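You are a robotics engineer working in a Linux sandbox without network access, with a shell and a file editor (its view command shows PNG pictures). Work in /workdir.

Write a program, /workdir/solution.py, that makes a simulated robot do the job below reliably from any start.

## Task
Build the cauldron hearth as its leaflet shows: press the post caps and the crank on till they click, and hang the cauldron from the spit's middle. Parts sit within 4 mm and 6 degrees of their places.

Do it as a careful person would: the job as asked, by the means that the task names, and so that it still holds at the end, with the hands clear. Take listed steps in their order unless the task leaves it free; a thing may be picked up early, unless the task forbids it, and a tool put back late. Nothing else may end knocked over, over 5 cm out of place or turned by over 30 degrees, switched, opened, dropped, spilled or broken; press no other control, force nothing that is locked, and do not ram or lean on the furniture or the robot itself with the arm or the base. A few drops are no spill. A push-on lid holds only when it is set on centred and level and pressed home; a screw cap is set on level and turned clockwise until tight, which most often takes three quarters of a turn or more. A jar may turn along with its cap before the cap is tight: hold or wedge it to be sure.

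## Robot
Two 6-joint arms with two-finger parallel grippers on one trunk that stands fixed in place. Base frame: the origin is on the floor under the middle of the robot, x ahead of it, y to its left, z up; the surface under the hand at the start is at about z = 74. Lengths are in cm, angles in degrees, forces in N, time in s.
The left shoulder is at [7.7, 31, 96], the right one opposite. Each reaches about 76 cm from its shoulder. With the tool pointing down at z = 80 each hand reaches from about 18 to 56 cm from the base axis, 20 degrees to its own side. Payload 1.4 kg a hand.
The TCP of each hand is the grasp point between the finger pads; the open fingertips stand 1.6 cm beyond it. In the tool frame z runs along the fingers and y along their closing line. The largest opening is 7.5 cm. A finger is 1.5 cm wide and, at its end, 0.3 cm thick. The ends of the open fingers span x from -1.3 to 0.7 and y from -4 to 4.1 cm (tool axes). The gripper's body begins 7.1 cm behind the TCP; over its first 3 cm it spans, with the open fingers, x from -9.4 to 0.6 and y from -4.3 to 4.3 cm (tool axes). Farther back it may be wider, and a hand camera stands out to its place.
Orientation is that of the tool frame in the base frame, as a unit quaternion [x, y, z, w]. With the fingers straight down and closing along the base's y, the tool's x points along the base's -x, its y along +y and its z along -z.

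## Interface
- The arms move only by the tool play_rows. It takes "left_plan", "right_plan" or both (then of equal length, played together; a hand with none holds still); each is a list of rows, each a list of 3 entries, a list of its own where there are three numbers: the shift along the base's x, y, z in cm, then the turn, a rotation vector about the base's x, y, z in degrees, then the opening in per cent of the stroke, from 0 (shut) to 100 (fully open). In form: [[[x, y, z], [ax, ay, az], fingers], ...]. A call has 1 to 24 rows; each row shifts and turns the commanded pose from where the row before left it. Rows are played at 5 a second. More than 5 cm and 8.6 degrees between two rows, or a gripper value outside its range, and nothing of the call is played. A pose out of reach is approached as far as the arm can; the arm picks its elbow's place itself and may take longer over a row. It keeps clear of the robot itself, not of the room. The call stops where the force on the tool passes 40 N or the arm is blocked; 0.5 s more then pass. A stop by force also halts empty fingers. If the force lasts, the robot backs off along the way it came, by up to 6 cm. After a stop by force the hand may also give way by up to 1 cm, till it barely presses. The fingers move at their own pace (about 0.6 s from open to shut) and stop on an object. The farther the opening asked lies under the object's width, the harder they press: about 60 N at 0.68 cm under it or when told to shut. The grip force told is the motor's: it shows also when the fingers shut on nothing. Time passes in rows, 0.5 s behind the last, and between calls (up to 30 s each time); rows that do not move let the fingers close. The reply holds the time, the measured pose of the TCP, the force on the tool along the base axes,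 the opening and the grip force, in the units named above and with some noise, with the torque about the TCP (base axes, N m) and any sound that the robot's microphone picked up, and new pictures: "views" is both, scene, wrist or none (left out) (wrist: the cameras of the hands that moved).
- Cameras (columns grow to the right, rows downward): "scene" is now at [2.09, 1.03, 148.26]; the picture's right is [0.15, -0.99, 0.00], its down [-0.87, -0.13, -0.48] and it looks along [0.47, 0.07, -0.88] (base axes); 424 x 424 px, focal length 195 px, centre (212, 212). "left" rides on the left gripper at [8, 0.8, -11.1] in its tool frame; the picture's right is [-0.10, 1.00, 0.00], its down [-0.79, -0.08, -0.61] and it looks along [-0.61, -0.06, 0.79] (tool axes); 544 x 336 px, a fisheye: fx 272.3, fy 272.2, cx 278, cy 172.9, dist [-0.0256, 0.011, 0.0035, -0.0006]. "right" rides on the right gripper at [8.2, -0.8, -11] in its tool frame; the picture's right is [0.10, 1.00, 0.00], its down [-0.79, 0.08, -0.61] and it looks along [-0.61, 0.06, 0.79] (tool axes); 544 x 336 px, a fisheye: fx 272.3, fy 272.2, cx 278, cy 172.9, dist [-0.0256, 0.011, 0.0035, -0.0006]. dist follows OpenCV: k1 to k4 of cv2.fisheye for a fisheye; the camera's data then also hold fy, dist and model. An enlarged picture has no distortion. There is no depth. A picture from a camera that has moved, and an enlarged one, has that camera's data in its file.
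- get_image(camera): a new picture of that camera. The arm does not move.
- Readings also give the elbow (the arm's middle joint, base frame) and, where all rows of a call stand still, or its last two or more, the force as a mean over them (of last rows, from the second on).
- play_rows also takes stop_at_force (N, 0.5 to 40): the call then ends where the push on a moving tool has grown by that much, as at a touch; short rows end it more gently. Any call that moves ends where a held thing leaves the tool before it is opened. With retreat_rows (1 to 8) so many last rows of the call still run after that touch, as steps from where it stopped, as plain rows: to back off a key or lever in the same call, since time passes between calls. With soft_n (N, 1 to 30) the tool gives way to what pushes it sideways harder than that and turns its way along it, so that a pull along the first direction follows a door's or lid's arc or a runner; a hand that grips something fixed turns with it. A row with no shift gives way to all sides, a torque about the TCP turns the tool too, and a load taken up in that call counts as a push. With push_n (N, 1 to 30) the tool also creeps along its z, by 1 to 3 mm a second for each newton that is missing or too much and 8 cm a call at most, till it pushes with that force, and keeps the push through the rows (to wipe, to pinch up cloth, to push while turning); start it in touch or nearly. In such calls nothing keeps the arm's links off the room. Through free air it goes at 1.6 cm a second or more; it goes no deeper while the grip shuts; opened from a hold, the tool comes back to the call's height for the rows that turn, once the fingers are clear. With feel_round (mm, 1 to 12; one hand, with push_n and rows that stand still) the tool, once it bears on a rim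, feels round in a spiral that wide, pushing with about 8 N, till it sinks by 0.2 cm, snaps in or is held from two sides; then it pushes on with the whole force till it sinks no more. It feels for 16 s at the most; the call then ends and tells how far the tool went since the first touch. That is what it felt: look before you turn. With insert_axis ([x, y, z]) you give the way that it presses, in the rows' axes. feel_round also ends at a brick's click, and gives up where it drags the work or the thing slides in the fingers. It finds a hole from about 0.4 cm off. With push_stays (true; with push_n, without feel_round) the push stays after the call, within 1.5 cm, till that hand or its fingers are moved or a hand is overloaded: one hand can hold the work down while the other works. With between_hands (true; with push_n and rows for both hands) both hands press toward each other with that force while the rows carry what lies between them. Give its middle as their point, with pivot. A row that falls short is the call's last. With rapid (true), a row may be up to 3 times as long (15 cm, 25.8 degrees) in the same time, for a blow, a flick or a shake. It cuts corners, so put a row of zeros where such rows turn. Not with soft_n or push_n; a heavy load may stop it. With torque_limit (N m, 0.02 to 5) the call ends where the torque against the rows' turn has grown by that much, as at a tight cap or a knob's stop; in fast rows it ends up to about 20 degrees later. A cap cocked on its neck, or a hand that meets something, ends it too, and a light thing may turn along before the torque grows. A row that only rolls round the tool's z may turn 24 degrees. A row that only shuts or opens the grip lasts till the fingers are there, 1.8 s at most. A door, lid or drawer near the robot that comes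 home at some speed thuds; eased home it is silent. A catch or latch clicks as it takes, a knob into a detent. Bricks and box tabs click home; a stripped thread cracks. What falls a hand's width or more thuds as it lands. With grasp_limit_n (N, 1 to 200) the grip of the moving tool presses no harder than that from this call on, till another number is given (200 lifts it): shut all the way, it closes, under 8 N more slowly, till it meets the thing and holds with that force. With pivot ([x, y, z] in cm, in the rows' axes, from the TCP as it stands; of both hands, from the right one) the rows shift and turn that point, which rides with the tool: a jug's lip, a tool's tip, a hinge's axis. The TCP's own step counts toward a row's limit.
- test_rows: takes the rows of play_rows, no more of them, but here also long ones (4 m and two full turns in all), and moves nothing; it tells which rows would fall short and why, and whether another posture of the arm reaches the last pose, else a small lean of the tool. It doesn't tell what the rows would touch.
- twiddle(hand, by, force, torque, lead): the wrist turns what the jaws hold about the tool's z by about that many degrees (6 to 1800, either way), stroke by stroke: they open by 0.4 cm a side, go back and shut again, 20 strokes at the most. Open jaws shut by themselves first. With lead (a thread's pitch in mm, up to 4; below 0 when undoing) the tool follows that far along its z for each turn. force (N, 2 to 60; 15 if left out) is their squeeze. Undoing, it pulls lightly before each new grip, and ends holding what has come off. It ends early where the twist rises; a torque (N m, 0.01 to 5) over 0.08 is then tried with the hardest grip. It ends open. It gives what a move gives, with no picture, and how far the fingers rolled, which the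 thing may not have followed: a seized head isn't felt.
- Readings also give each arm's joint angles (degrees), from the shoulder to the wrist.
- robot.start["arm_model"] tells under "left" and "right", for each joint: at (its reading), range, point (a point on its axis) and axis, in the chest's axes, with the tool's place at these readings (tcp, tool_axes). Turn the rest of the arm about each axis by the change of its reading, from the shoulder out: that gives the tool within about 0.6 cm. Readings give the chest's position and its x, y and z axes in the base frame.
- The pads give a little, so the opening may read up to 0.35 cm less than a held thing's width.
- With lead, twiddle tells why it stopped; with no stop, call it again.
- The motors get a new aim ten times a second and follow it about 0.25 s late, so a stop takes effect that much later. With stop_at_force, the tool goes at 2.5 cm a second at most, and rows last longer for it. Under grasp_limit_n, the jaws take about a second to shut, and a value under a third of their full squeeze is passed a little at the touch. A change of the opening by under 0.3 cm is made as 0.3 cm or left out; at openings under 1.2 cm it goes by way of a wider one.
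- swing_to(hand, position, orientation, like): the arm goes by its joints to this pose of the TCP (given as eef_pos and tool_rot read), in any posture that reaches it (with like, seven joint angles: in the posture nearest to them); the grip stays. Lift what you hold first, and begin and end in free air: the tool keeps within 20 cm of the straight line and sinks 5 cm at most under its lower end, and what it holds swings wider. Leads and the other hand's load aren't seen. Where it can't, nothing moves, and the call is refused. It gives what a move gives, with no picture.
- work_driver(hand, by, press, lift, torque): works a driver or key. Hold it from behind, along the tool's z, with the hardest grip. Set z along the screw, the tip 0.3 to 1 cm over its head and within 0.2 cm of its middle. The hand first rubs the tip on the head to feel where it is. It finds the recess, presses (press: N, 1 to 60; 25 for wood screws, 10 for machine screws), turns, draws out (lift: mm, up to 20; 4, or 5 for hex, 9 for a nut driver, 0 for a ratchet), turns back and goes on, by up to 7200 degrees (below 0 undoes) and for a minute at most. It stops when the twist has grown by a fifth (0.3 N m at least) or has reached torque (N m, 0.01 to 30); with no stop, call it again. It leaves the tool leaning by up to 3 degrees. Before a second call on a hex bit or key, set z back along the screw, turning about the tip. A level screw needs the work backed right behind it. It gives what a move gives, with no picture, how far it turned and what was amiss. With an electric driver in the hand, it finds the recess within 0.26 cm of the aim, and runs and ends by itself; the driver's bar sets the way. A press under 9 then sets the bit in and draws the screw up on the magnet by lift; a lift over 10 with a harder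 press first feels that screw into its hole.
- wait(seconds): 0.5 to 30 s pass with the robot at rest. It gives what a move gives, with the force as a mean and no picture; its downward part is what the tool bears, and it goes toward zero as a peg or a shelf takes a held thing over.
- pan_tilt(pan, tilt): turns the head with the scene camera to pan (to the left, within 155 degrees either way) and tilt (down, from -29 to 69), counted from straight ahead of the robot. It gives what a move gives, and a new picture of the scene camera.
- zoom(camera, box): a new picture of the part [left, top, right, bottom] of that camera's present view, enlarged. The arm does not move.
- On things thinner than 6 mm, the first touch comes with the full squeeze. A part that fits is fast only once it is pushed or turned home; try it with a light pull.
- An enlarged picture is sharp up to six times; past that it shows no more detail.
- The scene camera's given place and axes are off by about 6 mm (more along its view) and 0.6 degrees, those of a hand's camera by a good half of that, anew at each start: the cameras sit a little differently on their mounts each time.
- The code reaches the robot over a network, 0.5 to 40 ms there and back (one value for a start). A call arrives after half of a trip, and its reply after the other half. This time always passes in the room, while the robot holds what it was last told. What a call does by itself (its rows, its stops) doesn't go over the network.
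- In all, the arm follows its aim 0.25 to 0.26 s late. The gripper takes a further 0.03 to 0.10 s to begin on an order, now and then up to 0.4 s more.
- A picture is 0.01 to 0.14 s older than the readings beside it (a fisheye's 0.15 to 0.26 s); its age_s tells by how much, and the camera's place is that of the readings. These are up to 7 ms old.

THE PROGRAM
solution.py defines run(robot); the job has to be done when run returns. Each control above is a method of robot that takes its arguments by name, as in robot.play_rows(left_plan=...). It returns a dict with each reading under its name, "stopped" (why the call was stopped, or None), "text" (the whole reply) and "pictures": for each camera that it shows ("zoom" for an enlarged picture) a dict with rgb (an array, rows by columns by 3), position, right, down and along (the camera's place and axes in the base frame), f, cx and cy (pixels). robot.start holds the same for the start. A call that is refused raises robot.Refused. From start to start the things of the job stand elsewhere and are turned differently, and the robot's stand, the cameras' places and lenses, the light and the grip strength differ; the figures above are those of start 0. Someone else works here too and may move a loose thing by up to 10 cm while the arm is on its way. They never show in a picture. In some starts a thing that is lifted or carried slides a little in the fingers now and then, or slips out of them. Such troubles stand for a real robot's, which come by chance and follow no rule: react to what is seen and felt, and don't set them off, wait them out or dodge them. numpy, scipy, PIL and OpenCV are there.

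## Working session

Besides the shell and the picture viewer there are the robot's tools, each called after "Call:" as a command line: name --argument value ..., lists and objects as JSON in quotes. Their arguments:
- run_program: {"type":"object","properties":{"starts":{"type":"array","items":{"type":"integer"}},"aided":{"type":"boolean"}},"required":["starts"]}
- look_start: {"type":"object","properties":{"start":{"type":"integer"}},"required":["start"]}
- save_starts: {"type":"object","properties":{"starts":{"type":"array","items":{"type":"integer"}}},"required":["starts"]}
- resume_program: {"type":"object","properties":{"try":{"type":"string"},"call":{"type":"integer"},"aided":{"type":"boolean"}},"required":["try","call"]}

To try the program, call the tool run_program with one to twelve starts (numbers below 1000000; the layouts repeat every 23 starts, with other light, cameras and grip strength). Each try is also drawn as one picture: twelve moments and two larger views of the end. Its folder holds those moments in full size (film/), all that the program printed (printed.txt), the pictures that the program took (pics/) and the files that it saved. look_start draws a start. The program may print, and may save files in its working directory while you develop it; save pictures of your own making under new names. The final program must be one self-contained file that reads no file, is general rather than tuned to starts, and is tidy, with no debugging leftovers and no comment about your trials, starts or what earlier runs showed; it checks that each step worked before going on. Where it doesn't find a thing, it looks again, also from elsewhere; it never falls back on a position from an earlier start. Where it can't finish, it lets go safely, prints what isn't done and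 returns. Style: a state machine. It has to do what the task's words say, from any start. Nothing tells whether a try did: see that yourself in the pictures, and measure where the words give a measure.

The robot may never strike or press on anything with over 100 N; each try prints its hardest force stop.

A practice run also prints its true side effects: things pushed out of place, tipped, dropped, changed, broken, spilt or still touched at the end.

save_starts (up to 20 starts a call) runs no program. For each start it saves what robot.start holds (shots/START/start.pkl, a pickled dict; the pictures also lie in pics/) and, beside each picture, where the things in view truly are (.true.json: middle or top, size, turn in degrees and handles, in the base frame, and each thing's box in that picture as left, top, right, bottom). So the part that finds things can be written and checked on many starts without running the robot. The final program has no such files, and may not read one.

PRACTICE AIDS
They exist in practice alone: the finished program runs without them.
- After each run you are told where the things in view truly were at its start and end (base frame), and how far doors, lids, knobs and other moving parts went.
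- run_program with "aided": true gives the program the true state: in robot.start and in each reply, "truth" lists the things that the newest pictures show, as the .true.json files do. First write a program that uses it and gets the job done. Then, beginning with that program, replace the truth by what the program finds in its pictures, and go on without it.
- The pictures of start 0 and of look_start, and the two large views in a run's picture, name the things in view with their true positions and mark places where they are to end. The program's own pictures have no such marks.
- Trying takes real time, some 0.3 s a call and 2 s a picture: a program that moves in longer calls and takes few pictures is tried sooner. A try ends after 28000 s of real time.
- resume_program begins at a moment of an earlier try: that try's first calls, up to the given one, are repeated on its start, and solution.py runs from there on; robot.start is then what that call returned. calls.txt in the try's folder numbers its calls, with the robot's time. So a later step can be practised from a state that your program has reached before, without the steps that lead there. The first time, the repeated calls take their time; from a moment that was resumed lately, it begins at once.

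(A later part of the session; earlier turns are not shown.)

```bash
cd /workdir; cat src/00_head.py src/10_geometry.py src/20_vision.py
```

```text
import cv2
import numpy as np
from scipy.linalg import block_diag
from scipy.spatial import ConvexHull
from scipy.spatial.transform import Rotation

# ---------------------------------------------------------------- geometry

EX, EY, EZ = np.eye(3)


def unit(v):
    v = np.asarray(v, float)
    return v / np.maximum(np.linalg.norm(v, axis=-1, keepdims=True), 1e-12)


def turn(axis, degrees):
    return cv2.Rodrigues(unit(axis) * np.radians(degrees))[0]


def rotvec(R):
    return Rotation.from_matrix(R).as_rotvec()


def turn_onto(a, b):
    """The shortest rotation that takes direction a to direction b."""
    a, b = unit(a), unit(b)
    axis = np.cross(a, b)
    if np.linalg.norm(axis) < 1e-9:
        axis = np.cross(a, EX if abs(a[0]) < 0.9 else EY)
    return turn(axis, angle(a, b))


def angle(a, b):
    return float(np.degrees(np.arccos(np.clip(unit(a) @ unit(b), -1, 1))))


def pose(R=None, p=(0, 0, 0)):
    T = np.eye(4)
    if R is not None:
        T[:3, :3] = R
    T[:3, 3] = p
    return T


def shift(*p):
    return pose(None, np.ravel(p))


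def inverse(T):
    return pose(T[:3, :3].T, -T[:3, :3].T @ T[:3, 3])


def carry(T, points):
    return np.asarray(points, float) @ T[:3, :3].T + T[:3, 3]


def twist(A, B):
    """Shift (cm) and turn (radians) that take pose B to pose A, in the outer axes."""
    return np.r_[A[:3, 3] - B[:3, 3], rotvec(A[:3, :3] @ B[:3, :3].T)]


def nudge(T, x):
    return pose(cv2.Rodrigues(np.array(x[3:], float))[0] @ T[:3, :3], T[:3, 3] + x[:3])


def gap(A, B):
    """Distance (cm) and angle (degrees) between two poses."""
    x = twist(A, B)
    return float(np.linalg.norm(x[:3])), float(np.degrees(np.linalg.norm(x[3:])))


def spread(cm, degrees, axes=None):
    """Covariance of a pose; either figure may be given for each of the three axes."""
    sigma = np.r_[np.broadcast_to(cm, 3), np.radians(np.broadcast_to(degrees, 3))]
    M = np.kron(np.eye(2), np.eye(3) if axes is None else axes)
    return (M * sigma ** 2) @ M.T


class Solid:
    """A convex piece of a shape."""

    def __init__(self, points, colour):
        hull = ConvexHull(points)
        self.colour = colour
        self.points = hull.points[hull.vertices]
        _, first, face = np.unique(np.round(hull.equations, 3) + 0.0, axis=0,
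                                   return_index=True, return_inverse=True)
        face = face.ravel()
        self.planes = hull.equations[first]
        self.centre = (self.points.min(0) + self.points.max(0)) / 2
        self.radius = np.linalg.norm(self.points - self.centre, axis=1).max()
        edges = []
        for f, neighbours in enumerate(hull.neighbors):
            for k, g in enumerate(neighbours):
                if f < g and face[f] != face[g]:
                    a, b = hull.points[np.delete(hull.simplices[f], k)]
                    edges += pieces(a, b, hull.equations[f, :3], hull.equations[g, :3])
        self.edges = np.array(edges)
        self.triangles, self.normals = hull.points[hull.simplices], hull.equations[:, :3]


def pieces(a, b, n0, n1):
    """An edge with its two face normals, cut into lengths of 3 cm at most."""
    ends = np.linspace(a, b, int(np.linalg.norm(np.subtract(b, a)) / 3) + 2)
    return [np.array([p, q, n0, n1], float) for p, q in zip(ends, ends[1:])]


def circle(radius, z=0.0, n=24, centre=(0, 0), phase=0.0):
    a = np.radians(phase) + np.arange(n) * 2 * np.pi / n
    return np.c_[centre[0] + radius * np.cos(a), centre[1] + radius * np.sin(a), np.full(n, z)]


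def rectangle(x, y, z, centre=(0, 0)):
    return np.array([[centre[0] + i * x / 2, centre[1] + j * y / 2, z]
                     for i, j in ((1, 1), (-1, 1), (-1, -1), (1, -1))])


def directions(n):
    """Unit vectors spread evenly over the sphere."""
    k = np.arange(n) + 0.5
    z, a = 1 - 2 * k / n, k * np.pi * (3 - 5 ** 0.5)
    return np.c_[np.sqrt(1 - z * z) * np.cos(a), np.sqrt(1 - z * z) * np.sin(a), z]


def box(x, y, z, colour, T=None):
    """A block between the given limits on each axis."""
    corners = [[i, j, k] for i in x for j in y for k in z]
    return Solid(carry(pose() if T is None else T, corners), colour)


def prism(outline, z, colour, T=None):
    """A convex outline in the xy plane, drawn out between two heights."""
    return Solid(carry(pose() if T is None else T, [[*p[:2], k] for p in outline for k in z]), colour)


def band(inner, outer, z, colour, n):
    """A flat ring in n pieces."""
    a, b = circle(inner, 0, n), circle(outer, 0, n)
    return [prism([a[i - 1], b[i - 1], a[i], b[i]], z, colour) for i in range(n)]


def lathe(profile, colour, T=None, n=24):
    """A body of revolution about z, from (radius, z) pairs."""
    points = np.vstack([circle(r, z, n) if r else [[0, 0, z]] for r, z in profile])
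    return Solid(carry(pose() if T is None else T, points), colour)


def ball(radius, height, centre, colour, n=16):
    a = np.linspace(0, np.pi, n // 2 + 1)
    profile = [(round(radius * np.sin(t), 9), height * np.cos(t)) for t in a]
    return lathe(profile, colour, shift(centre), n)


def rod(a, b, radius, colour, n=16):
    d = np.subtract(b, a)
    return lathe([(radius, 0), (radius, np.linalg.norm(d))], colour, pose(turn_onto(EZ, d), a), n)


OUTLINE, RIM, JOINT = range(3)


def mark(points, normal=EZ, kind=RIM, closed=True):
    """Lines on a face: the rim of a hole (listed anticlockwise) or a dark joint."""
    points = list(points)
    ends = zip(points, points[1:] + points[:1] if closed else points[1:])
    return [(e, kind) for a, b in ends for e in pieces(a, b, normal, normal)]


class Shape:
    """Convex pieces and the lines drawn on them."""

    def __init__(self, solids, marks=()):
        self.solids = solids
        self.points = np.vstack([s.points for s in solids])
        self.centre = (self.points.min(0) + self.points.max(0)) / 2
        self.radius = np.linalg.norm(self.points - self.centre, axis=1).max()
        edges = np.concatenate([s.edges for s in solids])
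        middle, n0, n1 = edges[:, :2].mean(1), edges[:, 2], edges[:, 3]
        bare = np.minimum(self.distance(middle + 0.03 * n0 - 0.01 * n1, 0.1),
                          self.distance(middle + 0.03 * n1 - 0.01 * n0, 0.1)) > 0
        self.edges = np.concatenate([edges[bare]] + [e[None] for e, _ in marks])
        self.kind = np.array([OUTLINE] * bare.sum() + [k for _, k in marks])
        self.sharp = (self.edges[:, 2] * self.edges[:, 3]).sum(1) < 0.6

    def surface(self, spacing):
        """Points about evenly spread over the outside, their normals, colours and the area of each."""
        triangles = np.concatenate([s.triangles for s in self.solids])
        normals = np.concatenate([s.normals for s in self.solids])
        colours = np.array([s.colour for s in self.solids for _ in s.normals])
        sides = triangles[:, 1:] - triangles[:, :1]
        total = np.cumsum(np.linalg.norm(np.cross(sides[:, 0], sides[:, 1]), axis=1) / 2)
        k = np.searchsorted(total, np.arange(0.5, total[-1] / spacing ** 2 - 0.5) * spacing ** 2)
        u = np.outer(np.arange(len(k)), (0.7548777, 0.5698403)) % 1
        u = np.where(u.sum(1, keepdims=True) > 1, 1 - u, u)
        points = triangles[k, 0] + (u[:, :, None] * sides[k]).sum(1)
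        bare = self.distance(points + 0.02 * normals[k], 0.1) > 0
        return points[bare], normals[k][bare], colours[k][bare], spacing ** 2

    def blocks(self, eye, points, margin=0.0):
        """Which sight lines from eye to the points (in the shape's frame) pass through it."""
        length = np.linalg.norm(points - eye, axis=1)
        rays = (points - eye) / length[:, None]
        length = length - 0.04 - 2 * margin
        hit = np.zeros(len(points), bool)
        for s in self.solids:
            to = s.centre - eye
            along = rays @ to
            reach = s.radius + margin
            near = np.flatnonzero(~hit & (to @ to - along ** 2 < reach ** 2) & (along - reach < length))
            if len(near):
                height = s.planes[:, :3] @ eye + s.planes[:, 3] - margin + 0.01
                slope = rays[near] @ s.planes[:, :3].T
                t = -height / np.where(np.abs(slope) < 1e-9, 1e-9, slope)
                enter = np.where(slope < 0, t, 0).max(1)
                leave = np.where(slope >= 0, t, np.inf).min(1)
                hit[near] = enter < np.minimum(leave, length[near])
        return hit

    def distance(self, points, limit=2.0):
        """About how far each point (in the shape's frame) lies outside it, up to a limit."""
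        best = np.full(len(points), limit)
        close = np.flatnonzero(((points - self.centre) ** 2).sum(1) < (self.radius + limit) ** 2)
        for s in self.solids if len(close) else ():
            near = close[((points[close] - s.centre) ** 2).sum(1) < (s.radius + limit) ** 2]
            if len(near):
                d = (points[near] @ s.planes[:, :3].T + s.planes[:, 3]).max(1)
                best[near] = np.minimum(best[near], d)
        return best


class Frame:
    """A pose, perhaps riding on another one, with the shape that sits there."""

    def __init__(self, T, parent=None, shape=None, margin=0.0):
        self.local, self.parent, self.shape, self.margin = T, parent, shape, margin

    @property
    def T(self):
        return self.local if self.parent is None else self.parent.T @ self.local

    @T.setter
    def T(self, T):
        self.local = T if self.parent is None else inverse(self.parent.T) @ T

    def attach(self, parent):
        T = self.T
        self.parent = parent
        self.T = T

    def rides_on(self, other):
        return self is other or (self.parent is not None and self.parent.rides_on(other))


# ---------------------------------------------------------------- fitting shapes to pictures

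# Log colour is split into brightness and two tints; tints count more, as shadows leave them alone.
TINTS = np.array([[1 / 3, 1 / 3, 1 / 3], [1.6, -1.6, 0], [0, 1.3, -1.3]], np.float32)


class View:
    """An enlarged (pinhole) picture and the frame of its camera."""

    def __init__(self, picture, camera):
        self.camera = camera
        self.rgb = np.asarray(picture["rgb"])
        self.f = picture["f"]
        self.centre = np.array([picture["cx"], picture["cy"]]) - 0.5
        self.size = np.array(self.rgb.shape[1::-1])
        smooth = cv2.GaussianBlur(self.rgb.astype(np.float32), (0, 0), 0.8)
        self.tone = np.log(smooth + 14) @ TINTS.T

    def project(self, points):
        d = carry(inverse(self.camera.T), points)
        return self.centre + self.f * d[..., :2] / np.maximum(d[..., 2:], 0.5)

    def rays(self, pixels):
        d = np.c_[(np.atleast_2d(pixels) - self.centre) / self.f, np.ones(len(np.atleast_2d(pixels)))]
        return unit(d @ self.camera.T[:3, :3].T)

    def at_height(self, pixels, z):
        eye, d = self.camera.T[:3, 3], self.rays(pixels)
        return eye + d * ((z - eye[2]) / d[:, 2])[:, None]

    def holds(self, pixels, border=0):
        return np.all((pixels >= border) & (pixels <= self.size - 1 - border), axis=-1)

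    def sample(self, pixels, image=None):
        grid = pixels.reshape(len(pixels), -1, 2).astype(np.float32)
        out = cv2.remap(self.tone if image is None else image, grid, None, cv2.INTER_LINEAR,
                        borderMode=cv2.BORDER_REPLICATE)
        return out.reshape(pixels.shape[:-1] + out.shape[2:])

    def hidden(self, points, bodies):
        hit = np.zeros(len(points), bool)
        eye = self.camera.T[:3, 3]
        length = np.linalg.norm(points - eye, axis=1)
        rays = (points - eye) / length[:, None]
        for body in bodies:
            T, reach = body.T, body.shape.radius + body.margin
            to = carry(T, body.shape.centre) - eye
            along = rays @ to
            near = np.flatnonzero(~hit & (to @ to - along ** 2 < reach ** 2) & (along - reach < length))
            if len(near):
                back = inverse(T)
                hit[near] = body.shape.blocks(carry(back, eye), carry(back, points[near]), body.margin)
        return hit


class Edges:
    """Points on the edges of a body that a view should show."""

    def __init__(self, view, body, others, most=260):
        self.view, self.body = view, body
        shape, T = body.shape, body.T
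        e = shape.edges
        eye = carry(inverse(T), view.camera.T[:3, 3])
        facing = (unit(eye - e[:, 0])[:, None] * e[:, 2:]).sum(2)
        contour = (facing[:, 0] > 0) != (facing[:, 1] > 0)
        drawn = shape.sharp | (shape.kind != OUTLINE)
        chosen = np.flatnonzero(contour | (drawn & (facing.min(1) > 0.15)))
        ends = view.project(carry(T, e[chosen, :2]))
        length = np.linalg.norm(ends[:, 1] - ends[:, 0], axis=1)
        length *= view.holds(ends, -60).any(1) & (length < 900)
        total = np.cumsum(length)
        self.step = max(3.0, length.sum() / most)
        at = np.arange(self.step / 2, length.sum(), self.step)
        k = np.minimum(np.searchsorted(total, at), len(total) - 1)
        part = ((total[k] - at) / length[k])[:, None]
        index = chosen[k]
        points = e[index, 0] * part + e[index, 1] * (1 - part)
        sight = unit(points - eye)
        outward = unit(e[index, 2] + e[index, 3])
        across = unit(np.cross(sight, e[index, 1] - e[index, 0]))
        across *= np.where(contour[index] & ((across * outward).sum(1) < 0), -1, 1)[:, None]
        smooth = contour[index] & ~shape.sharp[index]
        across[smooth] = unit(outward - sight * (outward * sight).sum(1, keepdims=True))[smooth]
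        world = carry(T, points)
        keep = view.holds(view.project(world), 3)
        self.framed = int(keep.sum())
        keep[keep] = ~shape.blocks(eye, points[keep])
        self.own = int(keep.sum())
        keep[keep] = ~view.hidden(world[keep], [b for b in others if b is not body])
        self.points, self.across = points[keep], across[keep]
        self.kind, self.contour = shape.kind[index][keep], contour[index][keep]
        self.place()

    def __len__(self):
        return len(self.points)

    def place(self):
        """Project the points and the directions across their edges."""
        T = self.body.T
        self.world = carry(T, self.points)
        self.pixels = self.view.project(self.world)
        along = np.cross(self.across @ T[:3, :3].T, unit(self.world - self.view.camera.T[:3, 3]))
        self.tangent = unit(self.view.project(self.world + 0.01 * along) - self.pixels)
        normal = self.tangent[:, ::-1] * [1, -1]
        outward = self.view.project(self.world + 0.01 * self.across @ T[:3, :3].T) - self.pixels
        self.normal = normal * np.sign((normal * outward).sum(1, keepdims=True))

    def response(self, pixels, reach):
        """How much the picture looks like each point's edge, pixel by pixel across it."""
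        steps = np.arange(-reach - 4, reach + 5)[None, :, None, None]
        side = np.array([-1.5, 0, 1.5])[None, None, :, None]
        grid = pixels[:, None, None] + steps * self.normal[:, None, None] + side * self.tangent[:, None, None]
        tone = self.view.sample(grid).mean(2)
        out = np.linalg.norm(tone[:, 5:-3] - tone[:, 3:-5], axis=2)
        joint = self.kind == JOINT
        if joint.any():
            grey = tone[joint, :, 0]
            middle = (grey[:, 3:-5] + 2 * grey[:, 4:-4] + grey[:, 5:-3]) / 4
            sides = (grey[:, :-8] + grey[:, 1:-7] + grey[:, 7:-1] + grey[:, 8:]) / 4
            out[joint] = 1.5 * np.maximum(sides - middle, 0)
        return out

    def measure(self, reach):
        """Pick for each point the likeliest edge within reach; note where and how clear it is."""
        r = self.response(self.pixels, reach + 1)
        mid = r[:, 1:-1]
        peak = (mid >= r[:, :-2]) & (mid > r[:, 2:])
        steps = np.arange(-reach, reach + 1)
        worth = peak * mid / (mid + 0.2) * np.exp(-0.5 * (steps / (0.6 * reach)) ** 2)
        k = worth.argmax(1)
        i = np.arange(len(k))
        a, b, c = r[i, k], r[i, k + 1], r[i, k + 2]
        offset = steps[k] + np.clip(0.5 * (a - c) / np.minimum(a - 2 * b + c, -1e-6), -0.5, 0.5)
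        self.found = self.pixels + offset[:, None] * self.normal
        self.clear = np.clip((b - 0.035) / 0.09, 0, 1) * (worth[i, k] > 0)
        self.weight = self.clear * worth[i, k] / (worth.sum(1) + 1e-6) * np.where(
            self.contour | (self.kind != OUTLINE), 1.0, 0.4)

    def miss(self):
        return ((self.pixels - self.found) * self.normal).sum(1)

    def pull(self):
        """How each point's miss grows as the point moves in the room."""
        C = self.view.camera.T
        d = carry(inverse(C), self.world)
        n = self.normal
        g = np.c_[n, -(n * d[:, :2]).sum(1) / d[:, 2]] * (self.view.f / d[:, 2:])
        return g @ C[:3, :3].T

    def support(self):
        """The share of the outline, rims and joints that lies on an edge of the picture."""
        main = self.contour | (self.kind != OUTLINE)
        if main.sum() < 4:
            return 0.0
        distance = np.linalg.norm(self.world.mean(0) - self.view.camera.T[:3, 3])
        within = max(1.3, 0.035 * self.view.f / distance)
        return float((self.clear * np.exp(-0.5 * (self.miss() / within) ** 2))[main].mean())


class Free:
    """A frame that a fit may move, with what is known of it beforehand."""

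    def __init__(self, frame, covariance, mean=None):
        self.frame, self.prior = frame, np.linalg.inv(covariance)
        self.mean = frame.local.copy() if mean is None else mean

    def centre(self):
        return self.mean if self.frame.parent is None else self.frame.parent.T @ self.mean


def fit(sights, free, others, reaches=(10, 7, 5, 3, 3), most=260):
    """Move the free frames till the bodies' edges lie on those of the pictures.

    sights are (view, body) pairs; others are the bodies that may stand in front.
    Returns the edges of each sight; each Free gets the covariance that is left."""
    size = 6 * len(free)
    edges = []
    for reach in reaches:
        edges = [Edges(view, body, others, most) for view, body in sights]
        seen = [e for e in edges if len(e)]
        for e in seen:
            e.measure(reach)
        for _ in range(3 if free else 0):
            H, b = np.zeros((size, size)), np.zeros(size)
            for i, v in enumerate(free):
                s = slice(6 * i, 6 * i + 6)
                H[s, s] = v.prior
                b[s] = v.prior @ twist(v.frame.T, v.centre())
            for e in seen:
                miss, pull = e.miss(), e.pull()
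                J = np.zeros((len(e), size))
                for i, v in enumerate(free):
                    sign = int(e.body.rides_on(v.frame)) - int(e.view.camera.rides_on(v.frame))
                    if sign:
                        J[:, 6 * i:6 * i + 6] = sign * np.c_[pull, np.cross(e.world - v.frame.T[:3, 3], pull)]
                noise = 0.5 + 0.25 * reach
                w = e.weight / (1 + (miss / (0.2 + 0.3 * reach)) ** 2) ** 2 / noise ** 2 * min(1, e.step / 8)
                H += (J.T * w) @ J
                b += J.T @ (w * miss)
            C = np.linalg.inv(H)
            x = -C @ b
            for i, v in enumerate(free):
                s = slice(6 * i, 6 * i + 6)
                v.frame.T, v.covariance = nudge(v.frame.T, x[s]), C[s, s]
            for e in seen:
                e.place()
    return edges


def best_shift(edges, reach, doubt=None):
    """The shift (pixels) within reach that lays all these edges of one view on the picture's."""
    edges = [e for e in edges if len(e)]
    if not edges:
        return np.zeros(2)
    view = edges[0].view
    scale = max(1, int(np.ceil(reach / 9)))
    tone = cv2.GaussianBlur(view.tone, (0, 0), 0.6 * scale)
    du = cv2.Sobel(tone, -1, 1, 0, ksize=1) * scale
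    dv = cv2.Sobel(tone, -1, 0, 1, ksize=1) * scale
    steps = np.arange(-9, 10) * scale
    shifts = np.stack(np.meshgrid(steps, steps), -1).reshape(-1, 2)
    score = np.zeros(len(shifts))
    for e in edges:
        use = e.kind != JOINT
        if use.any():
            grid, n = e.pixels[use, None] + shifts, e.normal[use, None, None]
            a, b = view.sample(grid, du), view.sample(grid, dv)
            across = np.linalg.norm(a * n[..., 0] + b * n[..., 1], axis=2)
            along = np.linalg.norm(a * n[..., 1] - b * n[..., 0], axis=2)
            r = np.maximum(across - along, 0)
            score += e.step * (r / (r + 0.15)).sum(0)
    score *= np.exp(-0.5 * (shifts ** 2).sum(1) / (doubt or 2.0 * reach) ** 2)
    return shifts[score.argmax()].astype(float)


def take_shift(edges, pixels, free):
    """Move one free frame, as its prior likes best, so that these edges shift by so many pixels."""
    e = max(edges, key=len)
    if not len(e):
        return
    C = e.view.camera.T
    point = e.world.mean(0)
    d = carry(inverse(C), point)
    g = np.c_[np.eye(2), -d[:2] / d[2]] * e.view.f / d[2] @ C[:3, :3].T
    J = np.c_[g, np.cross(point - free.frame.T[:3, 3], g)] * (1 if e.body.rides_on(free.frame) else -1)
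    P = np.linalg.inv(free.prior)
    free.frame.T = nudge(free.frame.T, P @ J.T @ np.linalg.solve(J @ P @ J.T + np.eye(2), pixels))
```

```bash
cd /workdir; cat src/25_colour.py src/30_kit.py
```

```text
# ---------------------------------------------------------------- finding shapes by their colours

# Tone of each material as against the board's, then its spread in brightness and in tint.
PALETTE = {
    "board": ((0.0, 0.0, 0.0), 0.4, 0.06), "table": ((0.2, -0.13, -0.09), 0.4, 0.055),
    "mat": ((-0.06, -0.92, -0.23), 0.35, 0.1), "holder": ((-0.1, -0.1, -0.1), 0.4, 0.06),
    "slab": ((-0.11, -0.33, -0.4), 0.25, 0.06), "paper": ((0.0, -0.32, -0.37), 0.6, 0.15),
    "white": ((0.3, -0.29, -0.32), 0.35, 0.08), "grey": ((-0.45, -0.3, -0.35), 0.35, 0.08),
    "black": ((-0.95, -0.3, -0.38), 0.35, 0.11), "steel": ((-0.1, -0.27, -0.33), 0.6, 0.11),
    "brass": ((-0.38, 0.05, 0.48), 0.45, 0.18), "copper": ((-0.43, 0.46, 0.13), 0.4, 0.14),
    "red": ((-0.42, 0.95, -0.22), 0.45, 0.26), "orange": ((-0.22, 0.58, 0.5), 0.4, 0.22),
    "bark": ((-0.55, -0.01, -0.18), 0.3, 0.07), "wood": ((-0.62, 0.25, 0.05), 0.35, 0.1),
    "brew": ((-0.36, -1.29, 1.05), 0.4, 0.3)}
GROUNDS = ("board", "table", "mat")
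BEARINGS = directions(160)


class Skin:
    """Points on a shape, and the area that each stands for as seen from each bearing."""

    def __init__(self, shape):
        points, _, _, area = shape.surface(0.3)
        self.points, normals, self.colours, area = shape.surface(np.sqrt(len(points) * area / 260))
        self.palette = sorted(set(self.colours))
        self.shown = np.array([area * np.maximum(normals @ d, 0) * ~shape.blocks(100 * d, self.points + 0.03 * normals)
                               for d in BEARINGS], np.float32)
        self.area = float(np.median(self.shown.sum(1)))


class Colours:
    """For each pixel of a view, how much more it looks like a given material than like its ground."""

    def __init__(self, view, bodies, slab):
        self.view = view
        self.tone = view.tone[::2, ::2] - view.balance
        self.ground = np.max([self.likeness(c) for c in GROUNDS], axis=0) + 0.003
        self.ground = np.maximum(self.ground, self.likeness("slab") * self.cover(slab, slab.shape.solids[:1]))
        self.known = np.zeros_like(self.ground)
        for body in bodies:
            for colour in {s.colour for s in body.shape.solids}:
                cover = self.cover(body, [s for s in body.shape.solids if s.colour == colour])
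                if cover.any():
                    self.known = np.maximum(self.known, cv2.dilate(cover, np.ones((5, 5))) * 4 * self.likeness(colour))
        self.maps = {}

    def likeness(self, colour):
        mean, light, tint = PALETTE[colour]
        z = (self.tone - np.float32(mean)) / np.float32([light, tint, tint])
        return (1 + (z * z).sum(2) / 6) ** -4.5 * np.float32(0.06 / tint)

    def cover(self, body, solids):
        mask = np.zeros(self.tone.shape[:2], np.uint8)
        back = inverse(self.view.camera.T) @ body.T
        for solid in solids:
            d = carry(back, solid.points)
            d = d[d[:, 2] > 1]
            if len(d) > 2:
                pixels = (self.view.centre + self.view.f * d[:, :2] / d[:, 2:]) / 2
                cv2.fillConvexPoly(mask, cv2.convexHull(np.round(pixels).astype(np.int32)), 1)
        return mask

    def odds(self, colour, blur=0):
        if (colour, blur) not in self.maps:
            if blur:
                out = cv2.GaussianBlur(self.odds(colour), (0, 0), blur / 2)
            else:
                own = self.likeness(colour)
                out = (own - self.ground) / (own + self.ground + self.known)
            self.maps[colour, blur] = out
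        return self.maps[colour, blur]

    def score(self, skin, R, p, blur=0.0):
        """For each pose, the area (cm2) that looks as it should less the area that doesn't, and all that shows."""
        C = self.view.camera.T
        to_eye = C[:3, 3] - p
        shown = skin.shown[(np.einsum("nij,ni->nj", R, to_eye) @ BEARINGS.T).argmax(1)]
        d = (skin.points @ (C[:3, :3].T @ R).transpose(0, 2, 1) - (to_eye @ C[:3, :3])[:, None]).astype(np.float32)
        pixels = (np.float32(self.view.centre) + np.float32(self.view.f) * d[..., :2] / np.maximum(d[..., 2:], 1)) / 2
        blur = round(blur * self.view.f / np.linalg.norm(to_eye[0]) / 2) * 2
        total = np.zeros(len(p))
        for colour in skin.palette:
            k = skin.colours == colour
            odds = cv2.remap(self.odds(colour, blur), pixels[:, k], None, cv2.INTER_LINEAR)
            total += (odds * shown[:, k]).sum(1)
        return total, shown.sum(1)

    def spots(self, colour, z, area):
        """Patches of a colour that are about as large as the given area, as points at height z."""
        mask = (self.odds(colour, 3) > 0.25).astype(np.uint8)
        _, _, stats, centres = cv2.connectedComponentsWithStats(cv2.morphologyEx(mask, cv2.MORPH_CLOSE, np.ones((3, 3))))
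        if len(centres) < 2:
            return []
        points = self.view.at_height(2 * centres[1:], z)
        size = stats[1:, 4] * (2 * np.linalg.norm(points - self.view.camera.T[:3, 3], axis=1) / self.view.f) ** 2 / area
        return [(min(s, 1 / s), p) for s, p in zip(size, points) if 0.06 < s < 4]
# ---------------------------------------------------------------- the kit

# Heights below the slab's top, and the lower edge of the forks above it.
BOARD_Z, TABLE_Z, HOLE_DEPTH, RECESS_DEPTH = -2.2, -3.1, 1.6, 0.5
POST_LENGTH, FORK_DEPTH, CAP_DEPTH = 16.2, 1.8, 0.8
RECESS, TOADSTOOL_HOLE, PUMPKIN_HOLE = (2.8, 0.0), (-4.8, -3.0), (-4.4, -9.0)
SOCKETS, WOODPILE = ((2.8, 7.5), (2.8, -7.5)), (-4.4, 6.55)
BOARD_EDGES, MAT_EDGES, TABLE_FRONT = ((-18, 12), (-33, 33)), ((-21.2, 15), (-26.8, 26.8)), -23.3
ALONG_Y = turn(EX, -90)
PAD_Z = 0.9


def slab_shape():
    marks = mark(circle(1.88, 0, 12, RECESS))
    for hole in (TOADSTOOL_HOLE, PUMPKIN_HOLE):
        marks += mark(circle(0.54, 0, 12, hole))
    for socket in SOCKETS:
        marks += mark(rectangle(2.06, 1.26, 0, socket))
    holes = [(RECESS, 2.1), (TOADSTOOL_HOLE, 0.8), (PUMPKIN_HOLE, 0.8)] + [(s, 1.4) for s in SOCKETS]
    joints = [((x, y, 0), (x, y + 1, 0)) for x in (4.44, 2.22, 0, -2.22, -6.58) for y in np.arange(-11.5, 11)]
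    rows = (7.5, 6.6, 4.4, 2.2, 0, -2.2, -4.4, -6.6, -7.5)
    for i, (far, near) in enumerate(zip(rows, rows[1:])):
        joints += [((far - 0.2, y, 0), (near + 0.2, y, 0)) for y in np.arange(-9 - 1.5 * (i % 2), 11, 3)]
    for joint in joints:
        if all(np.hypot(p[0] - x, p[1] - y) > r for p in joint for (x, y), r in holes):
            marks += mark(joint, kind=JOINT, closed=False)
    pins = [rod((x, y, 0), (x, y, 2.4), 0.2, "black", 8) for x in (-2.78, -6.02) for y in (8.25, 4.85)]
    return Shape([box((-7.5, 7.5), (-12, 12), (BOARD_Z, 0), "slab")] + pins, marks)


def holder_shapes():
    """The stands and cradles on the board, and the brackets round the slab."""
    blocks = [(7.8, 30, 3.2, 2.4, 1.5), (7.8, 24.2, 2.4, 3.2, 1.5), (7, -18.4, 4.7, 1.9, 1.0),
              (7, -23.9, 6.2, 1.9, 1.0), (-13.3, -17.5, 2.1, 2.1, 1.2), (-12.8, -24, 2.1, 2.1, 1.2),
              (0.4, -30, 1.0, 2.0, 1.7), (-6.6, -30, 1.0, 2.0, 1.7)]
    blocks += [(7 * i, 11.5 * j, 2.4, 2.4, 1.0) for i in (1, -1) for j in (1, -1)]
    return [Shape([prism(rectangle(a, b, 0, (x, y)), (BOARD_Z, BOARD_Z + h), "holder")]) for x, y, a, b, h in blocks]


def bevelled(x, y, z, bevel, colour, centre=(0, 0)):
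    """A block whose upper edges are chamfered."""
    layers = [(x, y, z[0]), (x, y, z[1] - bevel), (x - 2 * bevel, y - 2 * bevel, z[1])]
    return Solid(np.vstack([rectangle(*layer, centre) for layer in layers]), colour)


def flame_shape():
    return Shape([lathe([(1.77, 0), (1.77, 1.88), (1.65, 2.0)], "white", n=32),
                  lathe([(0.28, 2.0), (0.45, 2.55), (0.27, 3.3), (0, 3.8)], "orange", n=12)])


def ring_shape():
    profile = [(0.6, 0), (1, 0.33), (1, 0.95), (0.55, 1.34)]
    stone = np.vstack([circle(r, z, 12) for r, z in profile]) * (0.48, 0.63, 1) + (2.37, 0, 0)
    stones = [Solid(stone @ turn(EZ, a).T, "grey") for a in np.arange(13) * 360 / 13]
    return Shape(stones + band(1.87, 2.5, (0, 0.8), "grey", 26))


def log_shape():
    return Shape([lathe([(0.6, -2.7), (0.7, -2.6), (0.7, 2.6), (0.6, 2.7)], "bark")])


def toadstool_shape():
    return Shape([lathe([(0.5, 0), (0.5, 3.54)], "white"),
                  lathe([(1.36, 3.54), (1.36, 3.89), (1.08, 4.52), (0.5, 4.91), (0, 5.0)], "red")])


def pumpkin_shape():
    body = [(0.73, 1.65), (1.49, 2.0), (1.67, 2.64), (1.67, 3.25), (1.34, 3.87), (0.84, 4.02)]
    return Shape([lathe([(0.5, 0), (0.5, 1.65)], "orange"), lathe(body, "orange"),
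                  lathe([(0.19, 4.0), (0.19, 4.7)], "bark", n=8)])


def post_shape():
    fork = (POST_LENGTH - FORK_DEPTH, POST_LENGTH)
    prongs = [bevelled(0.55, 1.2, fork, 0.13, "wood", (x, 0)) for x in (0.725, -0.725)]
    return Shape([box((-1, 1), (-0.6, 0.6), (0, fork[0]), "wood")] + prongs)


def cap_shape():
    return Shape([bevelled(2.8, 2.0, (0, 1.34), 0.19, "brass"), ball(0.44, 0.44, (0, 0, 1.8), "brass")])


def spit_shape():
    """z runs from the middle toward the knob."""
    collars = [(6.4, 0.61, 0.37, 0.27), (-6.4, 0.61, 0.37, 0.27), (0.7, 0.68, 0.32, 0.12),
               (-0.7, 0.68, 0.32, 0.12), (-8.57, 0.62, 0.26, 0.12)]
    solids = [lathe([(0.28, -11.6), (0.4, -11.45), (0.4, 8.8)], "steel", n=16),
              lathe([(0.4, 8.8), (0.8, 9.12), (0.8, 10.31), (0.5, 10.62)], "steel")]
    return Shape(solids + [lathe([(0.4, z - foot), (r, z - top), (r, z + top), (0.4, z + foot)], "steel", n=16)
                           for z, r, foot, top in collars])


def gear_shape(radius, teeth, spokes, colour):
    faces, root, window = (-0.39, 0.39), radius - 0.3, radius - 0.71
    tooth = [(root - 0.03, -0.2), (root - 0.03, 0.2), (radius, -0.07), (radius, 0.07)]
    solids = [lathe([(0.74, z) for z in faces], colour, n=20)] + band(window, root, faces, colour, teeth)
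    solids += [prism(tooth, faces, colour, pose(turn(EZ, 360 * (i + 0.5) / teeth))) for i in range(teeth)]
    solids += [box((0.6, window + 0.1), (-0.19, 0.19), faces, colour, pose(turn(EZ, 360 * i / spokes)))
               for i in range(spokes)]
    return Shape(solids, [m for z in faces for m in mark(circle(0.44, z, 16), np.sign(z) * EZ)])


def crank_shape():
    """z leaves the socket's mouth, x runs along the arm."""
    handle = [(0.63, -4.03), (0.8, -3.86), (0.8, -1.71), (0.63, -1.61)]
    return Shape([lathe([(0.8, -1.61), (0.8, 0)], "black"), box((0, 2.92), (-0.46, 0.46), (-1.61, -1.11), "black"),
                  lathe(handle, "red", shift(2.82, 0, 0))], mark(circle(0.43, 0, 16)))


def cauldron_shape():
    """The bail spans y, the hook opens toward x."""
    half = [(0, 2.61, 4.27), (0, 2.28, 5.53), (0, 1.36, 6.5)]
    bail = half + [(0, 0, 6.89)] + [(x, -y, z) for x, y, z in half[::-1]]
    bow = [(-0.78 * np.cos(a), 0, 9.12 + 0.78 * np.sin(a)) for a in np.radians([0, 40, 80, 120, 160])]
    hook = [(0, 0, 6.89), (-0.78, 0, 7.92)] + bow + [(0.89, 0, 8.77)]
    wires = [rod(a, b, 0.18, "black", 8) for line in (bail, hook) for a, b in zip(line, line[1:])]
    return Shape([lathe([(1.79, 0), (2.66, 1.1), (2.81, 2.11), (2.65, 3.03), (2.17, 3.94)], "black"),
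                  lathe([(2.17, 3.94), (2.48, 4.25), (2.48, 4.45)], "black"),
                  lathe([(2.0, 4.4), (2.0, 4.46)], "brew")] + wires)


def spins(step, axis=EZ):
    return [turn(axis, a) for a in np.arange(0, 360, step)]


def across(heights, width, step=15, centre=(0, 0)):
    """Pinches across a round piece that stands along z."""
    return [((*centre, z), R[:, 0], width) for z in heights for R in spins(step)[:180 // step]]


class Kind:
    """One sort of part.

    keys are the colours to look for; pinches are (point, closing line, width); twins are the turns that leave it looking the same;
    rests are the directions that point up when it lies still."""

    def __init__(self, name, shape, keys, pinches, twins, rests):
        self.name, self.shape, self.keys = name, shape, keys.split()
        self.twins = np.array(twins)
        self.rests = unit(rests)
        self.ups = np.concatenate([self.rests @ R.T for R in self.twins])
        self.stands = self.rests[0, 2] > 0.9 and self.twins[:, 2, 2].min() > 0
        self.skin = Skin(shape)
        grips, widths = [], []
        for point, line, width in pinches:
            for y in (unit(line), -unit(line)):
                start = turn_onto(EY, y) if abs(y[2]) > 0.5 else np.c_[np.cross(y, -EZ), y, -EZ]
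                grips += [pose(start @ R, point) @ shift(0, 0, -PAD_Z) for R in spins(11.25, EY)]
                widths += [width] * 32
        self.grips, self.widths = np.array(grips), np.array(widths)

    def way_up(self, R):
        """Which of the rests each of these turns is nearest to."""
        return (R[:, 2] @ self.ups.T).argmax(1) % len(self.rests)

    def apart(self, A, B):
        """How far (cm) two poses differ, once twins are allowed for."""
        marks = self.shape.centre + self.shape.radius / 2 * np.vstack([np.eye(3), -np.eye(3)])
        turned = carry(B, marks @ self.twins.transpose(0, 2, 1))
        return float(np.linalg.norm(turned - carry(A, marks), axis=2).max(1).min())


def make_kinds():
    whirl, half_turns = spins(15), spins(180)
    both_ways = whirl + [turn(EX, 180) @ R for R in whirl]
    sides = [EX, -EX, EY, -EY]

    def gear(name, radius, teeth, spokes, colour):
        pinches = across([0], 2 * radius, 30) + [(R @ EX * (radius - 0.6), EZ, 0.78) for R in spins(60)]
        return Kind(name, gear_shape(radius, teeth, spokes, colour), colour, pinches, both_ways, [EZ, -EZ, EY])

    kinds = [
        Kind("flame", flame_shape(), "white", across([1.1, 1.5], 3.54), whirl, [EZ, EX, (1, 0, -0.97)]),
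        Kind("ring", ring_shape(), "grey", across([0.8, 1.1], 5.65), whirl, [EZ, -EZ]),
        Kind("log", log_shape(), "bark", [((0, 0, 0), EZ, 5.4)] + across([0], 1.4, 30), both_ways, [EX, EZ]),
        Kind("toadstool", toadstool_shape(), "red", across([3.72], 2.72) + across([2.6], 1.0, 30), whirl,
             [EZ, (1, 0, 0.24)]),
        Kind("pumpkin", pumpkin_shape(), "orange", across([2.95], 3.3), whirl, [EZ, (1, 0, 0.5), EX, (1, 0, -1.3)]),
        Kind("post", post_shape(), "wood",
             [((0, 0, z), line, w) for z in np.arange(4, 14.1, 1.25) for line, w in ((EX, 2.0), (EY, 1.2))],
             half_turns, sides + [EZ]),
        Kind("spit", spit_shape(), "steel", across([-3.6, -2.2, 2.2, 3.6], 0.8, 30), whirl, [(1, 0, -0.01)]),
        Kind("cap", cap_shape(), "brass", [((0, 0, 0.7), EX, 2.8), ((0, 0, 0.7), EY, 2.0), ((0, 0, 1.0), EY, 2.0)],
             half_turns, sides + [EZ, (0, 1, -0.68), (0, -1, -0.68), (1, 0, -1.05), (-1, 0, -1.05)]),
        gear("big gear", 2.52, 28, 5, "brass"),
        gear("little gear", 1.75, 20, 3, "copper"),
        Kind("crank", crank_shape(), "red", across([-0.55], 1.6, 30) + across([-2.8], 1.6, 30, (2.82, 0)),
             [np.eye(3)], [EY, -EY, (0.7, 0, 1), (0.4, 0, -1)]),
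        Kind("cauldron", cauldron_shape(), "brew black", across([2.1], 5.62) + across([4.35], 4.96), [np.eye(3)],
             [EZ, (1, 0, -0.3), (-1, 0, -0.3), (0, 1, -0.36), (0, -1, -0.36)])]
    return {kind.name: kind for kind in kinds}
```

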